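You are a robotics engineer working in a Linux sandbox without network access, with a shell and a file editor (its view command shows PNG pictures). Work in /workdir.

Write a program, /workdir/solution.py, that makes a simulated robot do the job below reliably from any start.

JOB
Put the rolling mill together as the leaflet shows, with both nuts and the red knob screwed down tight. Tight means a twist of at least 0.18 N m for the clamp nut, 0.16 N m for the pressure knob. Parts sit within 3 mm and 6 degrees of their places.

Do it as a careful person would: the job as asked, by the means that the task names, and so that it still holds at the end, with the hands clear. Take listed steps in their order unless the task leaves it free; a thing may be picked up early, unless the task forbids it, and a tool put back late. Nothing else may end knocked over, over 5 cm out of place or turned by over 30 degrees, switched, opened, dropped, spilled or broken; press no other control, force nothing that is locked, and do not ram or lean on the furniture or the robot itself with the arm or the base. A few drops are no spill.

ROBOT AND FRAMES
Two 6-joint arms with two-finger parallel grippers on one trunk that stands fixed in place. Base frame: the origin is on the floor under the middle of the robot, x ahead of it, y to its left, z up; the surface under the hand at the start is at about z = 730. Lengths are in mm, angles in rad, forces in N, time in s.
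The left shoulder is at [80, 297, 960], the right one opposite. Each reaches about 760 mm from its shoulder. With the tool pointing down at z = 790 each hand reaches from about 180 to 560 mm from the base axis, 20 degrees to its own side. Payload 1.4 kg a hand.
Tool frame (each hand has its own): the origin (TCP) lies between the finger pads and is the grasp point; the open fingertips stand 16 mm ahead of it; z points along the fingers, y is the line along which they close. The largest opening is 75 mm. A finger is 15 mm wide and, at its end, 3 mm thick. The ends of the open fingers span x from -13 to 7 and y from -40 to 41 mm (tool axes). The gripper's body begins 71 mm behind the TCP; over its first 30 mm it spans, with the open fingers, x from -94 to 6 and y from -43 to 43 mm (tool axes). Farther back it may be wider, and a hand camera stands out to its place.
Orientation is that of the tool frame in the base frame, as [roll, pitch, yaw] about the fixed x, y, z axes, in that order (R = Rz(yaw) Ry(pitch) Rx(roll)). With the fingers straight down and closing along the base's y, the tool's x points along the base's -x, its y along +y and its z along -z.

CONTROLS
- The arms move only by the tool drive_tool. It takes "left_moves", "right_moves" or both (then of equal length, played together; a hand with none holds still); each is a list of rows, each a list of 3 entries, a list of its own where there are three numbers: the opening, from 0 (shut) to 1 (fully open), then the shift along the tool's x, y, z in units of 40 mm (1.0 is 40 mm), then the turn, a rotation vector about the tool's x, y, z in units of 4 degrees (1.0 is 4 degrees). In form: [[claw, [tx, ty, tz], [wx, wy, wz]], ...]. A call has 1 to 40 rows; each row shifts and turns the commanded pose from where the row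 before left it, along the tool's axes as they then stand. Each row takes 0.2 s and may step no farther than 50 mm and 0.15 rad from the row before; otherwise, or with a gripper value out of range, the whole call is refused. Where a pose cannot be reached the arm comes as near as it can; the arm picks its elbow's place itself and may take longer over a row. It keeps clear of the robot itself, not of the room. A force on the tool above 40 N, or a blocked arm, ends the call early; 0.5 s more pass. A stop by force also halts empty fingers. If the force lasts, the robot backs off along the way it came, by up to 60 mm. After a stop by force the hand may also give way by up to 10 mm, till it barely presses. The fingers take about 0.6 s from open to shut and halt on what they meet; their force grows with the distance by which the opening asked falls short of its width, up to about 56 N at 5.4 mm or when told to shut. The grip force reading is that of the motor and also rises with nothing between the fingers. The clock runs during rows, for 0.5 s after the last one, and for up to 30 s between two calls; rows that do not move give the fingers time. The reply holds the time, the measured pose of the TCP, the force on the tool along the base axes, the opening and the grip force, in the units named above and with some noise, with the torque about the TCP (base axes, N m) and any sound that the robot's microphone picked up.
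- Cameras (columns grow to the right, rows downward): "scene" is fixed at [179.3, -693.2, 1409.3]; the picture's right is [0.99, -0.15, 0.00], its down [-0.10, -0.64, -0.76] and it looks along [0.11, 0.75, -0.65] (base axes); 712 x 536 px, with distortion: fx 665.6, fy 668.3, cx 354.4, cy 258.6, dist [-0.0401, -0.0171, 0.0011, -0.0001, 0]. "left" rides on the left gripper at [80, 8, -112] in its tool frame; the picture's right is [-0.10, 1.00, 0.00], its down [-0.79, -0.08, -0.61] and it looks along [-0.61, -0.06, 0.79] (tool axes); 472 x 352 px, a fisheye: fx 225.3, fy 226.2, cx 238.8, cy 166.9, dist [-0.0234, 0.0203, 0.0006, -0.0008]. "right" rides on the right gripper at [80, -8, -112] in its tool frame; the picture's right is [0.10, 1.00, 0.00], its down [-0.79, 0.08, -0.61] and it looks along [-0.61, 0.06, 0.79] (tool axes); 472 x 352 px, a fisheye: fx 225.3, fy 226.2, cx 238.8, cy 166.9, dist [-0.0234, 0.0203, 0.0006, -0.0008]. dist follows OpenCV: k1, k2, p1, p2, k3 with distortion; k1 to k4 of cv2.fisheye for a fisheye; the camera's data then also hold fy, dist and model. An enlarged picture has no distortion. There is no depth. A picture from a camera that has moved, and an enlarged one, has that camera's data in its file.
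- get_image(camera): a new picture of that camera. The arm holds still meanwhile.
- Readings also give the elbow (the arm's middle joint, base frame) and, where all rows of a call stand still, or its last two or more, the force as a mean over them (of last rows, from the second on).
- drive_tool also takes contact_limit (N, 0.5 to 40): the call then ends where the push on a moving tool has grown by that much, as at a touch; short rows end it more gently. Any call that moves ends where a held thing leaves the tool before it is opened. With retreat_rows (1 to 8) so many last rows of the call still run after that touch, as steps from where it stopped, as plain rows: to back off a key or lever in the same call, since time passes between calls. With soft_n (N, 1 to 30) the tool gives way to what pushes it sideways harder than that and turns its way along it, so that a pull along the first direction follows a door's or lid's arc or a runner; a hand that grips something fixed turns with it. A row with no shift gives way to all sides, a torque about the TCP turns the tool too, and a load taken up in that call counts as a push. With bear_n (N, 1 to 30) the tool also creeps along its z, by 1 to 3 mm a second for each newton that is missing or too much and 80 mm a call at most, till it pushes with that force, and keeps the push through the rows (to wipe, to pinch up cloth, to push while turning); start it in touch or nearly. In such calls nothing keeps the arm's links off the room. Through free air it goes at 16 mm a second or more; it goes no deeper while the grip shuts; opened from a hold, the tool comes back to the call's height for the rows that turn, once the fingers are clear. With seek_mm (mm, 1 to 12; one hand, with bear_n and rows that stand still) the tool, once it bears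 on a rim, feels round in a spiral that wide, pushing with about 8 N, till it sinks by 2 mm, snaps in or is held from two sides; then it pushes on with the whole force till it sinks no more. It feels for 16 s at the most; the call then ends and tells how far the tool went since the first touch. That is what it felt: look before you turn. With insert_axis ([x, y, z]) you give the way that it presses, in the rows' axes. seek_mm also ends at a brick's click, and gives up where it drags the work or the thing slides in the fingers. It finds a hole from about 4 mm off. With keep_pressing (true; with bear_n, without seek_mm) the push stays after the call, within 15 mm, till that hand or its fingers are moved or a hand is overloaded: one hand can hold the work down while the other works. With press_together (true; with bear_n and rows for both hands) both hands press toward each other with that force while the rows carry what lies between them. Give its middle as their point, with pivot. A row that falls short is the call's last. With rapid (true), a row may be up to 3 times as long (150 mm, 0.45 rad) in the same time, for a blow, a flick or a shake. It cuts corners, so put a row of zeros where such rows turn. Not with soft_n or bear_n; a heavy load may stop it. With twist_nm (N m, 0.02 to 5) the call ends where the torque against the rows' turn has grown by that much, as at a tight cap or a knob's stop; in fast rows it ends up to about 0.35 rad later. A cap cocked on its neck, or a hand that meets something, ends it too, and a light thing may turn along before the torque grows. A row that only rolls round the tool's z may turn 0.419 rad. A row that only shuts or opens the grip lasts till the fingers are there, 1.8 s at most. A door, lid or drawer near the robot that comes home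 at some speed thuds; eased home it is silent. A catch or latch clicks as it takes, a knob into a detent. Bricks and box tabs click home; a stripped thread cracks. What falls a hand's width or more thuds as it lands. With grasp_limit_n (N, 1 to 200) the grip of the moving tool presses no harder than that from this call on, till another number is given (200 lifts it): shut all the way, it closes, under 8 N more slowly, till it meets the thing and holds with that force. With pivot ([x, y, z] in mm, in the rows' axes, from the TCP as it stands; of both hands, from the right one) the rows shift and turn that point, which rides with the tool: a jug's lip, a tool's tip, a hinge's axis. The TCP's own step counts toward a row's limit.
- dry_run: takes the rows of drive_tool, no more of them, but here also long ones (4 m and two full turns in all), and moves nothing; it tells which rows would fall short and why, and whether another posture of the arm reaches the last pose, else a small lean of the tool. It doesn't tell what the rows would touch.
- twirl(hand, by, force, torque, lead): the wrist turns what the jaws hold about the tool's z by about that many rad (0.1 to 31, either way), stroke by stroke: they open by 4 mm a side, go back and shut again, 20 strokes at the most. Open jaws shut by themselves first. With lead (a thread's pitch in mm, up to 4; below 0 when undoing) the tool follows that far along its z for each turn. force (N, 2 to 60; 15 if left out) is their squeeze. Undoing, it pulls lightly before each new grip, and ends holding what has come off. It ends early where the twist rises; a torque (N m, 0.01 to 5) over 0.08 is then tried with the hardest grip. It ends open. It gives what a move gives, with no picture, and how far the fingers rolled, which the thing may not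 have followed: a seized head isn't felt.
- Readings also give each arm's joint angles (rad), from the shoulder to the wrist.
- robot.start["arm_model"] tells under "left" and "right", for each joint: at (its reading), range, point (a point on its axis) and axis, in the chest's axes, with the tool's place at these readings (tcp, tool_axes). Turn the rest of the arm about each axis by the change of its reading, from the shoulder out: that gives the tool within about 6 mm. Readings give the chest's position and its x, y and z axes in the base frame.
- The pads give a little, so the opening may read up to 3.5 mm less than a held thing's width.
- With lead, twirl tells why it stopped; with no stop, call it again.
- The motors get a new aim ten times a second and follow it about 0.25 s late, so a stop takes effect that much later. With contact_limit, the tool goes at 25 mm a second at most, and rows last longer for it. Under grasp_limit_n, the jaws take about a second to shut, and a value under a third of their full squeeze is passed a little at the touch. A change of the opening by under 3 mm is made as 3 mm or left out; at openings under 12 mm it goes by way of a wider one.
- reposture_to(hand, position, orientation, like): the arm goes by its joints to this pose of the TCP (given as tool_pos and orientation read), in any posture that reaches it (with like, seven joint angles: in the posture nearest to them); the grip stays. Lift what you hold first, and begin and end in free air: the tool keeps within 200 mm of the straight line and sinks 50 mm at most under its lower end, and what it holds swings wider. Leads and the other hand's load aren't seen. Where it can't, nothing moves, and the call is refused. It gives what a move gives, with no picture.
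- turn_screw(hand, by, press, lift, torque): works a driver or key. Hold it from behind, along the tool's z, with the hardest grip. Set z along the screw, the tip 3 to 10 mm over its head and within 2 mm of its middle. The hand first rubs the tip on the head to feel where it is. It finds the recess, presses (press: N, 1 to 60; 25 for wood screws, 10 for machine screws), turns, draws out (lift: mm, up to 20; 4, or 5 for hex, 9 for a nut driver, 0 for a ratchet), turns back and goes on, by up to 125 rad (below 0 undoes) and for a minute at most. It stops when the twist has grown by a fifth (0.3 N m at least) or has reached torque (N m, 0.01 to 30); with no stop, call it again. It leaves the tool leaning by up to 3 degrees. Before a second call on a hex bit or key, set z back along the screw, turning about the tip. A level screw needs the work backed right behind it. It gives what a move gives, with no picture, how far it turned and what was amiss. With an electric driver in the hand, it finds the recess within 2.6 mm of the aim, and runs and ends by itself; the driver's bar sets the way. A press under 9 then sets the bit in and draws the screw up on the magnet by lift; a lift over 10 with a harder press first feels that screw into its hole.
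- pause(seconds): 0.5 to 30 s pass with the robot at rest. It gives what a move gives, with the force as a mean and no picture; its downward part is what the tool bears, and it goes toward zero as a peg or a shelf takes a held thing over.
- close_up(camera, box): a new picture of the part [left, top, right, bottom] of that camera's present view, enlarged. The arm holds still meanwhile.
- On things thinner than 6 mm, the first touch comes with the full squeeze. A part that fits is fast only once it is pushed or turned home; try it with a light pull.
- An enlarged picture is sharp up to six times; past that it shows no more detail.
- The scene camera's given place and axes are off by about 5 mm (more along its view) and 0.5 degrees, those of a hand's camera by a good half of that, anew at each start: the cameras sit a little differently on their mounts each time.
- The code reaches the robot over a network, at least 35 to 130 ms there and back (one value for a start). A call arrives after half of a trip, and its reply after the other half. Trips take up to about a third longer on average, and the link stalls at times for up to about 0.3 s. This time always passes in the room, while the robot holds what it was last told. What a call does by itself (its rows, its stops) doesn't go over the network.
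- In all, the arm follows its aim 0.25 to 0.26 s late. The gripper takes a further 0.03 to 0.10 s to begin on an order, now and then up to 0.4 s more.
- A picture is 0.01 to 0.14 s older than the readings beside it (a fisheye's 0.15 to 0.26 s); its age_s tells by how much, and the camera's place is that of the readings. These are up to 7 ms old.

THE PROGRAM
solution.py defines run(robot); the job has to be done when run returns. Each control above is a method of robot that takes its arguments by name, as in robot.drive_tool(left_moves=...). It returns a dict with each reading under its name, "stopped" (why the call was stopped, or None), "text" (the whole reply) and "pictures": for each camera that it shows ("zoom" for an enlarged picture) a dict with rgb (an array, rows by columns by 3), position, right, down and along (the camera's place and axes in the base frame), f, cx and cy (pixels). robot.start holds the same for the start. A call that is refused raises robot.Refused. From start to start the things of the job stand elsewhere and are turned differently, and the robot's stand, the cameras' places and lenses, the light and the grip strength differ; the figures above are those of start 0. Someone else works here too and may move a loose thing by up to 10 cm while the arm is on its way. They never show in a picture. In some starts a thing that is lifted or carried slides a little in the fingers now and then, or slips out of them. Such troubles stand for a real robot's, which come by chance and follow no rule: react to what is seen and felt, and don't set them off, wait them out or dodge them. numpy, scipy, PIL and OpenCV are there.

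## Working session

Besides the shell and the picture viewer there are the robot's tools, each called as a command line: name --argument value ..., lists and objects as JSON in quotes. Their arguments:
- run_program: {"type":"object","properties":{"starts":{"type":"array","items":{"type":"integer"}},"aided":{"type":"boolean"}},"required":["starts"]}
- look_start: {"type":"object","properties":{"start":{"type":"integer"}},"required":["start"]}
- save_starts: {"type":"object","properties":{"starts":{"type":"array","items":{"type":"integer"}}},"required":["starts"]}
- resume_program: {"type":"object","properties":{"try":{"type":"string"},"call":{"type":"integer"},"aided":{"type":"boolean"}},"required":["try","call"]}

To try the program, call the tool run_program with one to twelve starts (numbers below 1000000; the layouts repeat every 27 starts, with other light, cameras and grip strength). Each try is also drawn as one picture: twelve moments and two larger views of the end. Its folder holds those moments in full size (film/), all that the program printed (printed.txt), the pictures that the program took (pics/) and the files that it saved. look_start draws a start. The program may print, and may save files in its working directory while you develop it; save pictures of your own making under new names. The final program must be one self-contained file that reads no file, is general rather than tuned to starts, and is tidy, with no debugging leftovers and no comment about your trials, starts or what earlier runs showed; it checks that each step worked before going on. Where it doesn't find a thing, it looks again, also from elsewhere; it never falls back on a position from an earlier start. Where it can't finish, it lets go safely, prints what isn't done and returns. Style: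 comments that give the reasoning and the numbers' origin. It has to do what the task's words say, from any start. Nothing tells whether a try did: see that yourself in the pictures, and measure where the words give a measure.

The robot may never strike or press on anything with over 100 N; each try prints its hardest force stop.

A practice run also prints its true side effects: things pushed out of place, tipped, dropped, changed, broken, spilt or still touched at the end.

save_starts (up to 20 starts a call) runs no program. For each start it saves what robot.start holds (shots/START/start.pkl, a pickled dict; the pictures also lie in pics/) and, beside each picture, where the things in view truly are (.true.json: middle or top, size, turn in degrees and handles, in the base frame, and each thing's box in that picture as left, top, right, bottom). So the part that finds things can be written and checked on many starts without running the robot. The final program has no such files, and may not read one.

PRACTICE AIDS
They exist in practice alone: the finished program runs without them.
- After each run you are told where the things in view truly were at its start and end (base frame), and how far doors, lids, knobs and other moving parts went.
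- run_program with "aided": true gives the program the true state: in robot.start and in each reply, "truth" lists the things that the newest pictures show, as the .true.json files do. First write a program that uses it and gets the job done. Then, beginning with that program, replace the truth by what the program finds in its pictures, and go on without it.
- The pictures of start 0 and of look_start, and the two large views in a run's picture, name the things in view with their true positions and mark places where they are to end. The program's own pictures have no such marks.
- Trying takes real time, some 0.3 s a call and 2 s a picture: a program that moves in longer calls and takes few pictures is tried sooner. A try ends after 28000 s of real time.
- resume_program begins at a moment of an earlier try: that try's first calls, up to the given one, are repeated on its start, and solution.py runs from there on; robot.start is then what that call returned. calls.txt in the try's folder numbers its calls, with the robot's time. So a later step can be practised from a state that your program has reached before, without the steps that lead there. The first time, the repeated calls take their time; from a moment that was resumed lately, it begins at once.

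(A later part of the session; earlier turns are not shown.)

```bash
cd /workdir; cat src/c_parts.py; cat dev/hook_dev.py dev/st.py
```

```text
# ----------------------------------------------------------------------------------------------
# The kit, measured from close-up pictures.  Each part is drawn as it sits in the finished mill:
# x toward the back, y along the rollers toward the hand wheel, z up.
# ----------------------------------------------------------------------------------------------

BOTH = (-1, 1)


def frame_shape():
    """Origin on the mat, midway between the four posts."""
    pieces = [box(-69.7, 49.3, -91.5, 59.5, 0, 12)]
    for sy in BOTH:
        pieces.append(box(-13.5, 13.5, sy * 35.1, sy * 52.9, 12, 40))
        post = np.vstack([box(13.5, 28.9, 35.1, 52.9, 12, 119.3), box(15.3, 27.1, 36.9, 51.1, 12, 122)])
        pieces += [post * [sx, sy, 1] for sx in BOTH]
        pieces.append(lathe([(2.95, 122), (2.95, 146.7), (2, 147.8)], at=(-sy * 21.25, sy * 44, 0), sides=18))
    pieces += walls(-60.3, -37.7, -11.3, 11.3, 12, 28.2, 3.9) + walls(-30.7, 30.7, -90.8, -53.3, 12, 20.2, 2.9)
    label = np.array([[-61.9, -74.9, 12], [-47.8, -74.9, 12], [-47.8, -34.8, 12], [-61.9, -34.8, 12]])
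    return Shape(pieces, [(label, Z)], step=2.5)


def block_shape(height):
    """H-shaped from above, with a U groove whose centre is 6.8 mm under the top."""
    top = height / 2
    groove = [(6.25 * math.sin(a), top - 6.8 - 6.25 * math.cos(a)) for a in np.radians(np.arange(0, 91, 18))]
    groove += [(6.25, top - 2), (8.2, top)]
    pieces = [box(-13, 13, -12.05, 12.05, -top, groove[0][1])]
    for s in BOTH:
        pieces += [prism([(s * a[0], a[1]), (s * b[0], b[1]), (s * 13, a[1]), (s * 13, b[1])], -12.05, 12.05)
                   for a, b in zip(groove, groove[1:])]
        pieces += [box(s * 13, s * 17.9, sy * 9.45, sy * 12.05, -top, top) for sy in BOTH]
    return Shape(pieces, step=1.2)


def roller_shape(long_ends):
    pieces = [lathe([(16.6, -30.3), (17, -29.9), (17, 29.9), (16.6, 30.3)], 1)]
    pieces += [lathe([(6, s * 30.3), (6, s * 57.2)], 1, sides=18) for s in BOTH]
    pieces += [lathe([(5, s * 57.2), (5, s * 77.9), (3.5, s * 79.7)], 1, sides=18) for s in long_ends]
    return Shape(pieces, step=2)


def yoke_shape():
    pieces = [box(-12.9, 12.9, -54, 54, -1.3, 13)]
    for s in BOTH:
        pieces += [box(-17.9, 17.9, s * 54, s * 56.6, -13, 13), box(-12.9, 12.9, s * 35.6, s * 54, -13, -1.3)]
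    return Shape(pieces, step=2)


def gear_shape():
    tooth = prism([(14.6, -1.55), (14.6, 1.55), (18.6, -0.78), (18.6, 0.78)], -7.05, 7.05)
    pieces = [lathe([(15.1, -7.05), (15.1, 7.05)], 1, sides=22)] + [tooth @ rot_y(k * 360 / 22).T for k in range(22)]
    return Shape(pieces, [circle(6.25, s * 7.05 * Y, s * Y) for s in BOTH], step=2.4)


def guard_shape():
    pieces = [box(-25.9, 25.9, -14, 14, 48, 50.7), box(-25.9, 25.9, -14, -11.6, -50.7, 48)]
    return Shape(pieces + [box(s * 25.9, s * 23.5, -11.6, 14, -50.7, 48) for s in BOTH], step=2.5)


def wheel_shape():
    pieces = [lathe([(34.1, -5.1), (35.4, -3), (35.4, 3), (34.1, 5.1)], 1, sides=36)]
    pieces += [lathe([(11, s * 5.1), (11, s * 9.9)], 1) for s in BOTH]
    return Shape(pieces, [circle(5.35, s * 9.9 * Y, s * Y) for s in BOTH], step=2)


def rest_shape():
    peg = np.vstack([box(-5.9, 5.9, -5.9, 5.9, -30.5, 21.9), box(-4.9, 4.9, -4.9, 4.9, -32, 21.9)])
    lips = [box(-16.9, 16.9, s * 27.9, s * 25.5, 26.3, 32.2) for s in BOTH]
    return Shape([peg, box(-16.9, 16.9, -27.9, 27.9, 21.9, 26.3)] + lips, step=2)


def bridge_shape():
    holes = [circle(6.3, 5 * Z, Z)] + [circle(4.3, (-s * 21.25, s * 44, 5), Z) for s in BOTH]
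    return Shape([box(-29, 29, -53, 53, -5, 5)], holes, step=2)


def nut_shape():
    pieces = [lathe([(11, -3.4), (11.95, -2.45), (11.95, 6.55), (11, 7.5)]), lathe([(7.4, -7.5), (7.4, -3.4)])]
    return Shape(pieces, [circle(3.65, s * 7.5 * Z, s * Z) for s in BOTH], step=1.2)


def knob_shape():
    return Shape([lathe([(15.8, 11.6), (17.8, 13.6), (17.8, 24.6), (15.2, 26.3)], sides=8),
                  lathe([(6, -10.3), (6, 11.6)], sides=18), lathe([(8.9, -14.4), (8.9, -10.3)], sides=18),
                  lathe([(3.7, -26.5), (4.9, -25.3), (4.9, -14.4)], sides=18)])


HALF_TURN = rot_z(180)


class Kind:
    """A sort of part.  downs are the ways it can lie, spans (direction, width) the ways it can be gripped;
    a flip about z, or any turn about an axis, may leave it looking the same."""

    def __init__(self, name, shape, colour, grams, downs, spans, flip=True, axis=None, steady=9):
        self.steady = steady
        self.name, self.shape, self.colour, self.grams, self.spans, self.axis = name, shape, colour, grams, spans, axis
        self.flips = [np.eye(3), HALF_TURN] if flip else [np.eye(3)]
        spins = [np.eye(3)] if axis is None else [rot(axis * a) for a in np.radians(range(0, 360, 15))]
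        self.twins = np.array([pose(flip @ spin) for flip in self.flips for spin in spins])
        self.rests = [self.resting(swing(down, -Z)) for down in downs]

    def resting(self, R, at=(0, 0, 0)):
        """The pose with this orientation whose lowest point is level with a place."""
        return pose(R, np.asarray(at) - Z * (self.shape.hull @ R[2]).min())

    def nearest(self, T, reference):
        """Of the poses that look the same as T, the one that is turned least from the reference."""
        R = reference[:3, :3]
        options = [T[:3, :3] @ F for F in self.flips]
        if self.axis is not None:
            options = [swing(R @ self.axis, option @ self.axis) @ R for option in options]
        return pose(max(options, key=lambda option: (option * R).sum()), T[:3, 3])

    def gap(self, T, reference):
        return gap(self.nearest(T, reference), reference)

    def period(self, rest):
        """Degrees of turn about the upright after which a lying part looks the same."""
        return next(p for p in (1, 180, 360) if self.gap(pose(rot_z(p)) @ rest, rest)[1] < 0.1 or p == 360)

    def lies(self):
        """Every way of lying on a level top, in steps that move no corner by more than 5 mm."""
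        found = []
        for rest in self.rests:
            period = self.period(rest)
            steps = math.ceil(math.radians(period) * self.shape.radius / 5)
            found += [pose(rot_z(period * k / steps)) @ rest for k in range(steps)]
        return found


def block_kind(name, height, grams):
    return Kind(name, block_shape(height), 'yellow', grams, (-Z, Z, Y, X), [(Y, 24.1), (X, 35.8), (Z, height)])


SHORT_BLOCK, TALL_BLOCK = block_kind('short bearing block', 19, 125), block_kind('tall bearing block', 34, 210)
PLAIN_ROLLER = Kind('plain roller', roller_shape(BOTH), 'grey', 560, [-Z], [(X, 34)], axis=Y)
DIMPLED_ROLLER = Kind('dimpled roller', roller_shape([-1]), 'dark', 570, [-Z], [(X, 34)], flip=False, axis=Y)
YOKE = Kind('pressure yoke', yoke_shape(), 'grey', 480, (-Z, Z, X), [(X, 25.8), (Z, 26)])
GEAR = Kind('steel gear', gear_shape(), 'grey', 100, (-Z, Y), [(X, 37.2), (Y, 14.1)], axis=Y)
GUARD = Kind('gear guard', guard_shape(), 'yellow', 60, (-Z, -Y, Y, X, Z), [(X, 51.8), (Y, 28)], flip=False)
WHEEL = Kind('hand wheel', wheel_shape(), 'dark', 150, (Y, -Z), [(X, 70.8), (Y, 10.2)], axis=Y, steady=1)
REST = Kind('feed rest', rest_shape(), 'grey', 130, (-Z, Z, (1, 0, -0.22), (0, 1, -0.43)), [(Y, 55.8), (X, 33.8)])
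BRIDGE = Kind('bridge plate', bridge_shape(), 'green', 480, [-Z], [(X, 58)])
NUT = Kind('clamp nut', nut_shape(), 'grey', 40, (-Z, Z, X, (1, 0, 1), (1, 0, -1)), [(X, 23.9)], flip=False, axis=Z, steady=3)
KNOB = Kind('pressure knob', knob_shape(), 'red', 60, ((0.883, 0.366, -0.293), Z), [(X, 35.6)], flip=False, axis=Z)


class Seat:
    """A part's place, and the way out of it as offsets (mm); the part goes in by that way backward.
    slide is how far it may be left to sink in its guides where the hand cannot follow it down."""

    def __init__(self, kind, place, way, slide=0, twist=None):
        self.kind, self.T, self.way, self.slide, self.twist = kind, pose(p=place), np.array(way, float), slide, twist
        self.part = None


def leaflet_steps():
    """The seats in the leaflet's order.  Heights add up from the frame's sills (40) and the parts' sizes;
    each way passes 7 mm clear of where the part enters its guides, and ends clear of the studs (148)."""
    def up(*heights):
        return [h * Z for h in heights]

    return [
        *(Seat(SHORT_BLOCK, (0, s * 44, 49.5), up(89, 124), slide=24) for s in BOTH),
        Seat(PLAIN_ROLLER, (0, 0, 52), up(26, 94, 124), slide=12),
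        *(Seat(TALL_BLOCK, (0, s * 44, 76), up(70, 105), slide=12) for s in BOTH),
        Seat(DIMPLED_ROLLER, (0, 0, 86), up(26, 60, 90), slide=6),
        Seat(YOKE, (0, 0, 106), up(36, 70)),
        *(Seat(GEAR, (0, -64.5, z), [(0, -29, 0), (0, -42, 40)]) for z in (52, 86)),
        Seat(GUARD, (0, -72, 62.7), [(0, 0, 14), (0, -34, 14), (0, -45, 35)]),
        Seat(WHEEL, (0, 67.5, 52), [(0, 29, 0), (0, 42, 40)]),
        Seat(REST, (-49, 0, 44), [(0, 0, 23), (-20, 0, 48)]),
        Seat(BRIDGE, (0, 0, 127), up(33, 58)),
        *(Seat(NUT, (-s * 21.25, s * 44, 153), up(9, 34), twist=0.18) for s in BOTH),
        Seat(KNOB, (0, 0, 156), up(9, 45), twist=0.16)]


KIT = [seat.kind for seat in leaflet_steps()]
import pickle,traceback,sys,time,os,json
np.set_printoptions(precision=1,suppress=True,linewidth=200)
CFG=json.load(open('/workdir/dev/cfg.json'));CFG.update(CFG.get(os.getcwd().split('start')[-1],{}))
WALL_T={};CLOCK=[0];LOG=open('log.txt','w',buffering=1);COUNT=[0];SHOP=[None];CALLS=[0];T0=time.time()
def pack(v): return dict(png=cv2.imencode('.png',v.rgb)[1],T=v.T,f=v.f,centre=v.centre,blockers=[T for _,T in v.blockers[:3]],arm='')
def tell(m): return 'hand' if m is None else '%s tilt%.0f x%s w%.0f+%.0f s%d @%s'%(m.arm.name[0],np.degrees(np.arccos(-m.tool[2,2])),np.round(m.tool[:3,0],1),m.width,m.opening-m.width,m.slide,m.tool[:3,3].round())
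def overlay(view,items):
    im=view.rgb[:,:,::-1].copy()
    for sh,T in items:
        for (u,v) in view.edges(sh,T,3000)[2]: cv2.circle(im,(int(u*16),int(v*16)),9,(255,0,255),-1,cv2.LINE_AA,4)
    return im
def fmt(w):
    if isinstance(w,np.ndarray) and w.shape==(6,) and abs(w[3:]).max()<.7: return str(w*[1,1,1,57.3,57.3,57.3])
    if isinstance(w,(float,np.floating)): return '%.2f'%w
    if isinstance(w,tuple): return ' '.join(map(fmt,w))
    return str(w)
def note(tag,*w):
    if w and isinstance(w[0],View):
        COUNT[0]+=1;im=overlay(w[0],w[1]);cv2.putText(im,f'{COUNT[0]} {tag}',(3,16),0,.6,(0,255,255),1);os.makedirs('v',exist_ok=True);cv2.imwrite(f'v/{COUNT[0]}.jpg',im)
        pickle.dump(dict(pack(w[0]),blockers=[(NAMES.get(id(s)),T) for s,T in w[0].blockers],items=[(NAMES.get(id(s)),T) for s,T in w[1]]),open(f'v/{COUNT[0]}.pkl','wb'));w=('#%d'%COUNT[0],)+w[2:]
    if tag=='route': w=(w[0],' | '.join(tell(a)+' > '+tell(b) for a,b in w[1]))
    print(f'c{CALLS[0]}',tag,*map(fmt,w),file=LOG)
NAMES={id(k.shape):k.name for k in KIT};NAMES.update({id(FRAME):'FRAME',id(GRIPPER_BODY):'body',id(FINGERS[-1]):'f-1',id(FINGERS[1]):'f1',id(LEAFLET):'LEAFLET',id(FIXTURES):'FIXTURES'})
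class Counted:
    def __init__(s,r): s.r=r;s.start=r.start;s.Refused=r.Refused;s.last=r.start
    def __getattr__(s,n):
        f=getattr(s.r,n)
        def g(**k):
            CALLS[0]+=1;t=time.time();x=f(**k);s.last=x;WALL_T[n]=WALL_T.get(n,0)+time.time()-t
            if 'clock' in x: CLOCK[0]=x['clock']
            if x.get('stopped') or n in('twirl','reposture_to'): note('REPLY',n,x['text'][:CFG.get('text',300)].replace('\n','; '))
            elif 'sound' in x['text'].lower() or 'microphone' in x['text'].lower(): note('SOUND',[l for l in x['text'].split('\n') if 'sound' in l.lower() or 'microphone' in l.lower()])
            return x
        return g
class Dev(Fitter):
    def inspect(s,spot,radius,suspect=None):
        views,found=super().inspect(spot,radius,suspect)
        for v in views: note('inspect',v,[(p.kind.shape,p.T) for p in found])
        note('found',spot.round(),radius,[(p.kind.name,p.T[:3,3].round(),p.T[2,:3].round(2)) for p in found],'%.0f'%(time.time()-T0));return views,found
    def survey(s,*a):
        views=super().survey(*a)
        pickle.dump(dict(views=[pack(v) for v in views],bases=[a.base for a in s.arms],cal=[(a.offsets,a.mount) for a in s.arms]),open('survey.pkl','wb'))
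        note('survey',len(s.parts),'missing',[k.name for k in dict.fromkeys(KIT) if sum(p.kind is k for p in s.parts)<KIT.count(k)],len(s.hunches),'%.0f'%(time.time()-T0))
def save(shop,k):
    A=[{n:v for n,v in a.__dict__.items() if n not in('robot','reply','lens','held')} for a in shop.arms]
    pickle.dump(dict(arms=A,leaflet=shop.scenery[-1][1],hunches=shop.hunches,step=k,parts=[(p.kind.name,p.T,p.sure,None if p.seat is None else SEATS.index(p.seat)) for p in shop.parts]),open(f'state{k}.pkl','wb'))
    note('STEP',k,SEATS[k].kind.name if k<16 else 'end','real %.0f cpu %.0f sim %.0f'%(time.time()-T0,time.process_time(),CLOCK[0]),{n:round(v) for n,v in WALL_T.items()})
def load(robot,path):
    S=pickle.load(open(path,'rb'));pics=pickle.load(open('/workdir/shots/0/start.pkl','rb'))['pictures']
    lens=path.rsplit('/',1)[0]+'/lens.pkl';robot.start=dict(robot.start,pictures=pickle.load(open(lens,'rb')))
    shop=Dev(robot)
    for a,d in zip(shop.arms,S['arms']): a.__dict__.update(d)
    shop.scenery=[(TABLE,HERE),(MAT,HERE),(WALL,HERE),(FRAME,HERE),(LEAFLET,S['leaflet'])];shop.hunches=S['hunches'];K={k.name:k for k in KIT}
    for n,T,sure,k in S['parts']:
        p=Part(K[n],T,sure);shop.parts.append(p)
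        if k is not None: p.seat=SEATS[k];SEATS[k].part=p
    return shop,S['step']
SEATS=leaflet_steps()
def run(robot):
  try:
    robot=Counted(robot)
    if robot.start['clock']>0:
        import glob
        def off(f):
            A=pickle.load(open(f,'rb'))['arms'];return sum(norm(a['reading'][:3,3]-robot.start[a['name']+'_tool_pos']) for a in A)
        f=min(sorted(glob.glob('/workdir/runs/*_start'+os.getcwd().split('start')[-1]+'/state*.pkl')) or glob.glob('/workdir/runs/*/state*.pkl'),key=off);note('resumed',f,off(f));shop,first=load(robot,f)
    else:
        shop=Dev(robot);first=0;shop.get_bearings();shop.survey()
    pickle.dump(robot.start['pictures'],open('lens.pkl','wb'))
    if CFG.get('script'):
        exec(open(CFG['script']).read(),globals())
    for k in range(first,CFG.get('last',16)):
        if k in CFG.get('skip',[]): continue
        save(shop,k)
        if not shop.install(SEATS[k]):
            print('FAILED',k)
            if any(a.held for a in shop.arms) or k<7: break
    else: save(shop,k+1)
  except Exception: traceback.print_exc(file=sys.stdout)
import sys
sys.path.insert(0,'/workdir/dev')
from lib import *
import types
def tell(m): return 'hand' if m is None else '%s tilt%.0f z%s x%s w%.0f+%.0f s%d @%s'%(m.arm.name[0],np.degrees(np.arccos(-m.tool[2,2])),np.round(m.tool[:3,2],1),np.round(m.tool[:3,0],1),m.width,m.opening-m.width,m.slide,m.tool[:3,3].round())
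def state(run,k):
    S=pickle.load(open(f'/workdir/runs/{run}/state{k}.pkl','rb'));start=pickle.load(open('/workdir/shots/0/start.pkl','rb'))
    shop=Fitter(types.SimpleNamespace(start=start));seats=leaflet_steps()
    for a,d in zip(shop.arms,S['arms']): a.__dict__.update(d);a.base=a.usual_base
    shop.scenery=[(TABLE,HERE),(MAT,HERE),(WALL,HERE),(FRAME,HERE),(LEAFLET,S['leaflet'])];shop.hunches=S['hunches'];K={k.name:k for k in KIT}
    for n,T,sure,k in S['parts']:
        p=Part(K[n],T,sure);shop.parts.append(p)
        if k is not None: p.seat=seats[k];seats[k].part=p
    return shop,seats
```

```bash
cd /workdir; cat src/g_shop.py src/e_room.py
```

```text
# ----------------------------------------------------------------------------------------------
# The workplace: both arms, what is known to be where, and how to get a look at it.
# The world's origin is the mill frame's, so every sight of the frame also calibrates an arm.
# ----------------------------------------------------------------------------------------------

OPEN_FINGERS = Shape(finger_pieces(1, FULL_OPENING) + finger_pieces(-1, FULL_OPENING))
# The middle of the band that a hand camera sees past its own fingers, in tool axes.
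CLEAR_SIGHT = rot_y(-14) @ Z
# Hands travel above this, in case a part lies where none was seen.
LOW_THINGS = Shape([box(-205, 600, -540, 590, -60, 28)], step=500)


def calibrate(arm):
    """Joint offsets and base pose that best explain where the arm's camera saw the frame from."""
    q, seen = np.array([s[0] for s in arm.sightings]), [s[1] for s in arm.sightings]

    def base(x):
        return shifted(turned(arm.rough_base, rot(x[9:]), np.zeros(3)), x[6:9])

    def misfit(x):
        cameras = base(x) @ forward(q + x[:6], arm.side)[0] @ arm.mount
        # What the model leaves over is about 1 mm and 0.25 degrees.
        errors = np.array([offset(a, b) for a, b in zip(cameras, seen)]) / np.repeat([1.0, 0.0044], 3)
        return np.r_[errors.ravel(), x / [0.01, 0.02, 0.02, 0.04, 0.04, 0.05, 30, 30, 5, 0.008, 0.008, 0.08]]

    x = least_squares(misfit, arm.solution, loss='soft_l1', f_scale=2, x_scale='jac').x
    arm.solution, arm.offsets, arm.base, arm.usual_base = x, x[:6], base(x), base(x)


def viewpoints(arm, target, distances, slant=20.0):
    """Joint angles from which the camera sees a point past the fingers, with the direction of each sight
    and a cost that favours the first distance, the given slant (degrees) and room in the joints."""
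    sights = [rot_z(a) @ rot_y(t) for t in (8, 20, 32, 44, 56) for a in range(0, 360, 20)]
    axes = np.array([S @ DOWN @ rot_z(r) @ swing(CLEAR_SIGHT, Z) for S in sights for r in range(0, 360, 20)])
    sight = axes @ CLEAR_SIGHT
    found = []
    for rank, distance in enumerate(distances):
        T = np.tile(np.eye(4), (len(axes), 1, 1))
        T[:, :3, :3], T[:, :3, 3] = axes, target - distance * sight - axes @ arm.mount[:3, 3]
        q = arm.reach(T)
        ok = joint_room(q) > 0.06
        cost = rank + abs(np.degrees(np.arccos(-sight[:, 2])) - slant) / 15 + 0.1 / np.maximum(joint_room(q), 0.06)
        found.append((q[ok], sight[ok], cost[ok]))
    return [np.concatenate(column) for column in zip(*found)]


class Part:
    """A part as it was last seen.  sure: from close by.  grip: its pose in the tool frame while it is held."""

    def __init__(self, kind, T, sure=False):
        self.kind, self.T, self.sure, self.grip, self.seat = kind, T, sure, None, None
        self.spin = np.eye(4)

    def refit(self, view, T, prior, reach, tries=()):
        """Its pose near T by a view, with match and edge length.  A round part's spin only matters for
        finding its teeth or lobes again, so it is kept apart from the pose that the hand goes by."""
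        found, match, length = follow_up(view, self.kind.shape, T @ self.spin, prior, reach, [U @ self.spin for U in tries])
        note('fit', view, [(self.kind.shape, found)], match, length, offset(self.kind.nearest(found, T), T))
        T = self.kind.nearest(found, T)
        self.spin = inv(T) @ found
        return T, match, length


class Shop:
    def __init__(self, robot):
        self.robot = robot
        self.arms = [Arm(robot, 'left'), Arm(robot, 'right')]
        self.parts, self.scenery, self.hunches = [], [], []

    def other(self, arm):
        return self.arms[self.arms[0] is arm]

    def things(self, without=()):
        return self.scenery + [(p.kind.shape, p.T) for p in self.parts if p.grip is None and p not in without]

    def obstacles(self, arm, without=(), alone=False, extra=()):
        """All that the arm must keep off; alone leaves out the other arm, which can be moved away."""
        # Fingertips may come closer to the ground than to other things: its height is sure, and a touch is harmless.
        things = [(shape, shifted(T, -2 * Z) if shape in (TABLE, MAT) else T) for shape, T in self.things(without)]
        things += [(BENCH, arm.base), *extra]
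        if alone:
            return Obstacles(things)
        other = self.other(arm)
        centres, radii = other.link_balls(other.q)
        hand = apply(other.tool(), [(-44, 0, -70), (-10, 0, -10), (30, 0, -120), (84, 0, -118), (-44, 0, -130)])
        return Obstacles(things, (np.vstack([centres, hand]), np.r_[radii, 85, 52, 35, 32, 45]))

    def back_out(self, arm):
        """Leaves a cramped place by the way that was kept for that."""
        while arm.way_out:
            arm.glide(arm.way_out.pop(0), 7, 0 if arm.way_out else 3)

    def travel(self, arm, goal):
        """Moves an arm, and what it holds, to joint angles by a free way."""
        self.back_out(arm)
        arm.regain_aim()
        arm.base = arm.usual_base
        load = None if arm.held is None else apply(arm.held.grip, arm.held.kind.shape.skin)
        obstacles = self.obstacles(arm, extra=[(LOW_THINGS, HERE)])

        def clearance(q):
            return obstacles.arm_clearance(arm, q, arm.opening, load, cap=60)

        out, back = runway(arm, arm.q, clearance), runway(arm, goal, clearance)[::-1]
        way = find_way(out[-1], back[0], clearance)
        arm.follow(np.vstack([*out[1:], paced(way, 45 if load is None else 32), *back[1:], goal]))

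    def park(self, arm):
        """Folds an arm up over its own end of the bench."""
        home = np.array([0.25 * arm.side, -0.35, 1.35, 1.35, 0, 0])
        if joint_distance(arm.q, home) > 40:
            self.travel(arm, home)

    def go_see(self, arm, target, distances, slant=20.0, unlike=(), part=None):
        """Takes an arm to a good place for seeing a point; unlike lists sight directions to keep away from."""
        q, sight, cost = viewpoints(arm, target, distances, slant)
        cost += joint_distance(q, arm.q) / 500
        for direction in unlike:
            cost += 4 * np.exp(-np.arccos(np.clip(sight @ direction, -1, 1)) / 0.35)
        obstacles = self.obstacles(arm)
        blockers = [thing for thing in self.things([part]) if thing[0] not in (TABLE, MAT)] + [(BENCH, arm.base)]
        points = None if part is None else apply(part.T, part.kind.shape.skin[::len(part.kind.shape.skin) // 30])
        best = (np.inf, None)
        for k in np.argsort(cost)[:600]:
            if cost[k] >= best[0]:
                break
            eye, hidden = arm.camera(q[k])[:3, 3], 0
            if points is not None:
                hidden = np.any([s.hides(apply(inv(T), eye), apply(inv(T), points)) for s, T in blockers], 0).mean()
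            if cost[k] + 12 * hidden < best[0] and obstacles.arm_clearance(arm, q[k], arm.opening) >= 28:
                best = (cost[k] + 12 * hidden, k)
        if best[1] is None:
            raise Setback(f'the {arm.name} camera cannot get a sight there')
        self.travel(arm, q[best[1]])
        return sight[best[1]]

    # -- getting one's bearings

    def get_bearings(self):
        """Finds the frame, then each camera's place on its hand and each arm's true joint angles."""
        for arm in self.arms:
            arm.base = arm.usual_base = pose(p=[0, 0, -730 + TABLE_Z])
        # Until things have been seen, all the table is taken to be piled as high as the frame.
        self.scenery = [(Shape([box(170, 1000, -900, 900, -60, 150), box(590, 1000, -900, 900, 150, 260)], step=900), HERE)]
        for arm in self.arms[::-1]:
            self.park(arm)
        found = self.find_frame()
        for arm in self.arms:
            arm.base = arm.usual_base = arm.rough_base = inv(found) @ arm.base
            arm.sightings, arm.solution = [], np.zeros(12)
        unseen = Shape([box(-205, 260, -540, 590, TABLE_Z, 115), prism([(205, 0), (355, 265), (460, 0)], -290, 290)], step=900)
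        self.scenery = [(TABLE, HERE), (MAT, HERE), (WALL, HERE), (FRAME, HERE), (unseen, HERE)]
        for arm in self.arms:
            self.calibrate_arm(arm)
            self.park(arm)

    def find_frame(self):
        """The frame is the largest green thing; its edges tell it from the bridge plate and the leaflet."""
        for x, y in ((420, 60), (420, -160), (420, 280), (540, 60), (300, 60)):
            arm = self.arms[y < 0]
            target = np.array([x, y, 0.0])
            self.go_see(arm, target, (480, 420), slant=25)
            view = arm.look(target + box(-170, 170, -220, 220, 0, 0))
            red, green, blue = np.moveaxis(cv2.blur(view.rgb.astype(np.float32), (5, 5)) + 5, -1, 0)
            _, _, stats, middles = cv2.connectedComponentsWithStats((green > 1.1 * red).astype(np.uint8))
            best = (0.45, None)
            for k in 1 + np.argsort(-stats[1:, cv2.CC_STAT_AREA])[:3]:
                centre = view.on_level(middles[k], 35)
                if stats[k, cv2.CC_STAT_AREA] < 3000 * view.scale(centre) ** 2:
                    continue
                tries = [slide_into_place(FRAME, pose(rot_z(yaw), centre - [0, 0, 35]), view, 45)[0]
                         for yaw in range(-40, 41, 4)]
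                for T in tries:
                    T = fit(FRAME, T, [view], stiffness(20, 5), (5, 3, 2, 1))[0]
                    best = max(best, (edge_match(FRAME, T, view)[0], T), key=lambda b: b[0])
            self.park(arm)
            if best[1] is not None:
                R = best[1][:3, :3]
                return pose(swing(R[:, 2], Z) @ R, best[1][:3, 3] * [1, 1, 0])
        raise Setback('the frame of the mill was not found')

    def calibrate_arm(self, arm):
        """Looks at the frame in eight postures as unlike each other as can be, and at its own fingers."""
        q, _, cost = viewpoints(arm, np.array([0, -10, 55]), (330, 390, 280), slant=25)
        obstacles, used, fingers = self.obstacles(arm), [], []
        while len(arm.sightings) < 8:
            if len(used) == 16:
                raise Setback(f'the {arm.name} camera cannot make out the frame')
            novelty = np.min([norm((q - u) * [2, 1, 1, 1, 1, 0.6], axis=1) for u in used], 0) if used else 0
            # The readings may be 3 cm off at first, hence the wide berth.
            k = next(k for k in np.argsort(0.1 * cost - novelty) if obstacles.arm_clearance(arm, q[k], 75, cap=50) >= 50)
            used.append(q[k])
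            self.travel(arm, q[k])
            if len(fingers) < 4:
                view = arm.look(apply(arm.tool(), box(-30, 10, -62, 62, -45, 22)))
                view.T, view.blockers = arm.given_mount, [(GRIPPER_BODY, HERE)]
                fingers.append(view)
                guess = slide_into_place(OPEN_FINGERS, HERE, view, 7)[0] if len(fingers) == 1 else guess
                guess = fit(OPEN_FINGERS, guess, fingers, stiffness(3, 0.3), (3, 2, 1, 0.5), expected=HERE, limit=800)[0]
                arm.mount = inv(guess) @ arm.given_mount
            doubt = 45 if len(arm.sightings) < 3 else 20
            view = arm.look(FRAME.hull + np.sign(FRAME.hull - FRAME.middle) * doubt / 3)
            fits = [fit(FRAME, T, [view], stiffness(20, 5), (4, 3, 2, 1, 0.5))[0]
                    for T in slide_into_place(FRAME, HERE, view, doubt, rolls=(-6, -4, -2, 0, 2, 4, 6), count=4)]
            match, T = max(((edge_match(FRAME, T, view)[0], T) for T in fits), key=lambda f: f[0], default=(0, None))
            if match > 0.5:
                arm.sightings.append((view.q, inv(T) @ view.T))
                calibrate(arm)

    # -- finding parts

    def loose(self):
        return [part for part in self.parts if part.seat is None and part.grip is None]

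    def unseated_kinds(self):
        kinds = list(KIT)
        for part in self.parts:
            if part not in self.loose():
                kinds.remove(part.kind)
        return kinds

    def landmarks(self, parts):
        return [thing for thing in self.scenery if thing[0] is LEAFLET] + [(part.kind.shape, part.T) for part in parts]

    def survey(self, slant=20):
        """Looks over the whole table with both cameras, and notes what was seen but not made out as hunches."""
        views = []
        for arm, rows in zip(self.arms, ((425, 255, 85), (-425, -255, -85))):
            self.park(self.other(arm))
            for k, y in enumerate(rows):
                for x in (-100, 30, 160)[::-1 if k % 2 else 1]:
                    with contextlib.suppress(Setback):
                        self.go_see(arm, np.array([x, y, 0.0]), (380, 430, 330), slant)
                        views.append(arm.look(lathe([(145, 10)], at=(x, y, 0))))
                        register(views[-1])
        if not self.landmarks([]):
            self.scenery = [(TABLE, HERE), (MAT, HERE), (WALL, HERE), (FRAME, HERE), (LEAFLET, find_leaflet(views))]
        seated = [part for part in self.parts if part.seat]
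        self.parts = seated + [Part(guess.kind, guess.T) for guess in search(views, self.unseated_kinds(), self.landmarks(seated))]
        for view in views:
            weigh_pixels(view, self.landmarks(self.parts))
        self.hunches = [(colour, place) for colour in ('red', 'yellow', 'green', 'grey') for place in likely_places(views, colour)]
        return views

    def inspect(self, spot, radius, suspect=None):
        """Looks closely at a spot from two sides, and replaces what was believed to lie there by what does."""
        arms = sorted(self.arms, key=lambda arm: norm(apply(inv(arm.base), spot)[:2] - [60, 300 * arm.side]))
        region, views = lathe([(radius, -8), (0.7 * radius, 0.7 * radius)], at=spot, sides=8), []
        others = [part for part in self.parts if part is not suspect and part.grip is None]
        for arm in arms:
            sights = []
            with contextlib.suppress(Setback):
                self.park(self.other(arm))
                while len(views) < 2:
                    sights.append(self.go_see(arm, spot, np.array([170, 220, 270, 330]) + 1.2 * radius, 28, sights, suspect))
                    views.append(arm.look(region))
                    register(views[-1])
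            if len(views) == 2:
                break
        if not views:
            raise Setback('no camera can get a sight of the place')
        settled = [part for part in others if part.seat or norm(part.T[:3, 3] - spot) > radius]
        for view in views:
            view.blockers += [(FRAME, HERE)] + self.landmarks([part for part in settled if part.seat])
        found = search(views, self.unseated_kinds(), self.landmarks(settled), lambda place: norm((place - spot)[:2]) < radius)
        found = [refine(guess, views) for guess in found if min(coverage(v, guess.kind.shape, guess.T) for v in views) > 0.6]
        found = [Part(guess.kind, guess.T, sure=True) for guess in found if guess.match > 0.45]
        self.parts = [part for part in self.parts if part is not suspect and (
            part not in self.loose() or all(overlap(part, new) < 0.45 for new in found))] + found
        self.hunches = [hunch for hunch in self.hunches if norm((hunch[1] - spot)[:2]) > 0.7 * radius]
        return views, found


# ----------------------------------------------------------------------------------------------
# What is in the way, and ways round it.
# ----------------------------------------------------------------------------------------------

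TABLE_Z = -9.0                                    # the mat is 9 mm thick


def mat_shape():
    """The mat that the frame is fixed on, with its label and the wooden nests that the parts came in."""
    pieces = [box(-158, 154.8, -351.3, 325, TABLE_Z, 0), box(108.7, 137.3, -311.3, -282.7, 0, 13)]
    pieces += [box(x + s * 12.1, x + s * 15.9, 198, 249.6, 0, 8) for x in (-43.3, -111.2) for s in BOTH]
    for x, y, a, b, height, thick in ((112.7, 213, 29.1, 11.2, 7, 5.5), (112.4, 137.9, 13.7, 13.7, 15.5, 7.5),
                                      (48.8, -172, 20.5, 12.7, 4.3, 4.6), (48.8, -232, 20.5, 12.7, 4.3, 4.6),
                                      (51, -302, 32.9, 20.7, 5, 5.3)):
        pieces += walls(x - a, x + a, y - b, y + b, 0, height, thick)
    label = np.array([[-155, 243, 0], [-141, 243, 0], [-141, 315, 0], [-155, 315, 0]], float)
    return Shape(pieces, [(label, Z), circle(6, (123, -297, 13), Z)], step=4)


MAT = mat_shape()
TABLE = Shape([box(-205, 600, -540, 590, -60, TABLE_Z)], step=500)
WALL = Shape([box(-900, 900, 585, 700, -800, 900)], step=900)
BENCH = Shape([box(-80, 162, -442, 442, 798, 862), box(-80, 0, -40, 40, 862, 2000)], step=900)
# An A3 card that leans back at 60 degrees; the origin is in the middle of its foot.
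LEAFLET = Shape([prism([(0, 0), (148.5, 257), (151, 255.5), (3, 0)], -210, 210)], step=6)
# Millimetres that the hand travels, at most, for one radian of each joint.
LEVERS = np.array([520, 520, 420, 260, 200, 110])


class Obstacles:
    def __init__(self, things, balls=None):
        self.things = [(shape, inv(T)) for shape, T in things]
        corners = [apply(T, shape.hull) for shape, T in things]
        self.low, self.high = np.array([c.min(0) for c in corners]), np.array([c.max(0) for c in corners])
        self.balls = balls

    def clearance(self, centres, radii=0.0, cap=30.0):
        """Least gap (mm, up to cap) between a set of balls and the obstacles."""
        radii = np.broadcast_to(radii, len(centres))
        low, high = (centres - radii[:, None]).min(0), (centres + radii[:, None]).max(0)
        apart = np.maximum(self.low - high, low - self.high).max(1)
        for k in np.argsort(apart):
            if apart[k] >= cap:
                break
            shape, back = self.things[k]
            local = apply(back, centres)
            near = np.maximum(shape.low - local, local - shape.high).max(1) - radii < cap
            if near.any():
                cap = min(cap, float((shape.distance(local[near]) - radii[near]).min()))
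        if self.balls is not None:
            others, sizes = self.balls
            near = np.maximum(others - high, low - others).max(1) - sizes < cap
            if near.any():
                cap = min(cap, (cdist(centres, others[near]) - radii[:, None] - sizes[near]).min())
        return cap

    def arm_clearance(self, arm, q, opening, load=None, cap=30.0):
        """Least gap for the whole arm at joint angles q; load is points that ride in the tool frame."""
        T = arm.tool(q)
        centres, radii = gripper_balls(opening)
        cap = self.clearance(apply(T, centres), radii, cap)
        if load is not None:
            cap = self.clearance(apply(T, load), cap=cap)
        return self.clearance(*arm.link_balls(q), cap)


def joint_distance(a, b):
    return norm((np.asarray(a) - b) * LEVERS, axis=-1)


def runway(arm, q, clearance, margin=24.0):
    """Joint angles along a straight run that leads from a cramped pose out into the open."""
    T, room = arm.tool(q), clearance(q)
    best = (room, [q])
    for way in (Z, -T[:3, 2], unit(1.01 * Z - T[:3, 2]), *(unit(Z + side) for side in (X, -X, Y, -Y))):
        path = [q]
        while best[0] < margin and len(path) < 16:
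            path = path + [arm.reach(shifted(T, 8 * len(path) * way))]
            now = clearance(path[-1]) if joint_room(path[-1]) > 0.02 else -np.inf
            if now < min(room - 1, 8):
                break
            if now > best[0] + 1:
                best = (now, path)
    return best[1]


def find_way(start, goal, clearance, margin=24.0):
    """Corners of a free way through joint space: straight if that will do, else by two random trees."""
    ends = [(q, clearance(q) - 1.5) for q in (start, goal)]

    def free(a, b):
        length, done = joint_distance(a, b) + 1e-9, 0.0
        while done < length:
            q = a + (b - a) * done / length
            # The margin shrinks near the ends, which may be close to things.
            spare = clearance(q) - min(margin, *(room + 0.15 * joint_distance(q, end) for end, room in ends))
            if spare < 0:
                return False
            done += 10 + 0.7 * spare
        return True

    if free(start, goal):
        return [start, goal]
    rng = np.random.default_rng(0)
    trees = [[[start]], [[goal]]]
    for turn in range(500):
        grown, other = trees[turn % 2], trees[1 - turn % 2]
        # Mostly draw near the direct way, and leaning toward a raised hand.
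        spread = min(1.0, 0.25 + turn / 150)
        target = start + (goal - start) * rng.random() + spread * rng.normal([0, -0.5, 0, 0, 0, 0], 0.6)
        target = np.clip(target, LIMITS[0] + 0.05, LIMITS[1] - 0.05)
        branch = min(grown, key=lambda b: joint_distance(b[-1], target))
        tip = branch[-1] + (target - branch[-1]) * min(1, rng.uniform(50, 200) / joint_distance(branch[-1], target))
        if free(branch[-1], tip):
            grown.append(branch + [tip])
            meet = min(other, key=lambda b: joint_distance(b[-1], tip))
            if free(tip, meet[-1]):
                way = (grown[-1] + meet[::-1])[::-1 if turn % 2 else 1]
                short = [0]
                while short[-1] < len(way) - 1:
                    i = short[-1]
                    short.append(next(j for j in range(len(way) - 1, i, -1) if j == i + 1 or free(way[i], way[j])))
                return [way[i] for i in short]
    raise Setback('no free way was found')


def paced(way, speed):
    """Joint angles along a way, at most speed mm a row, easing in and out of every corner."""
    path = []
    for a, b in zip(way, way[1:]):
        n = math.ceil(joint_distance(a, b) / speed) + 2
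        pace = np.minimum(1, 0.4 * np.minimum(np.arange(n) + 1, n - np.arange(n)))
        path += list(a + np.outer(np.cumsum(pace) / pace.sum(), b - a))
```

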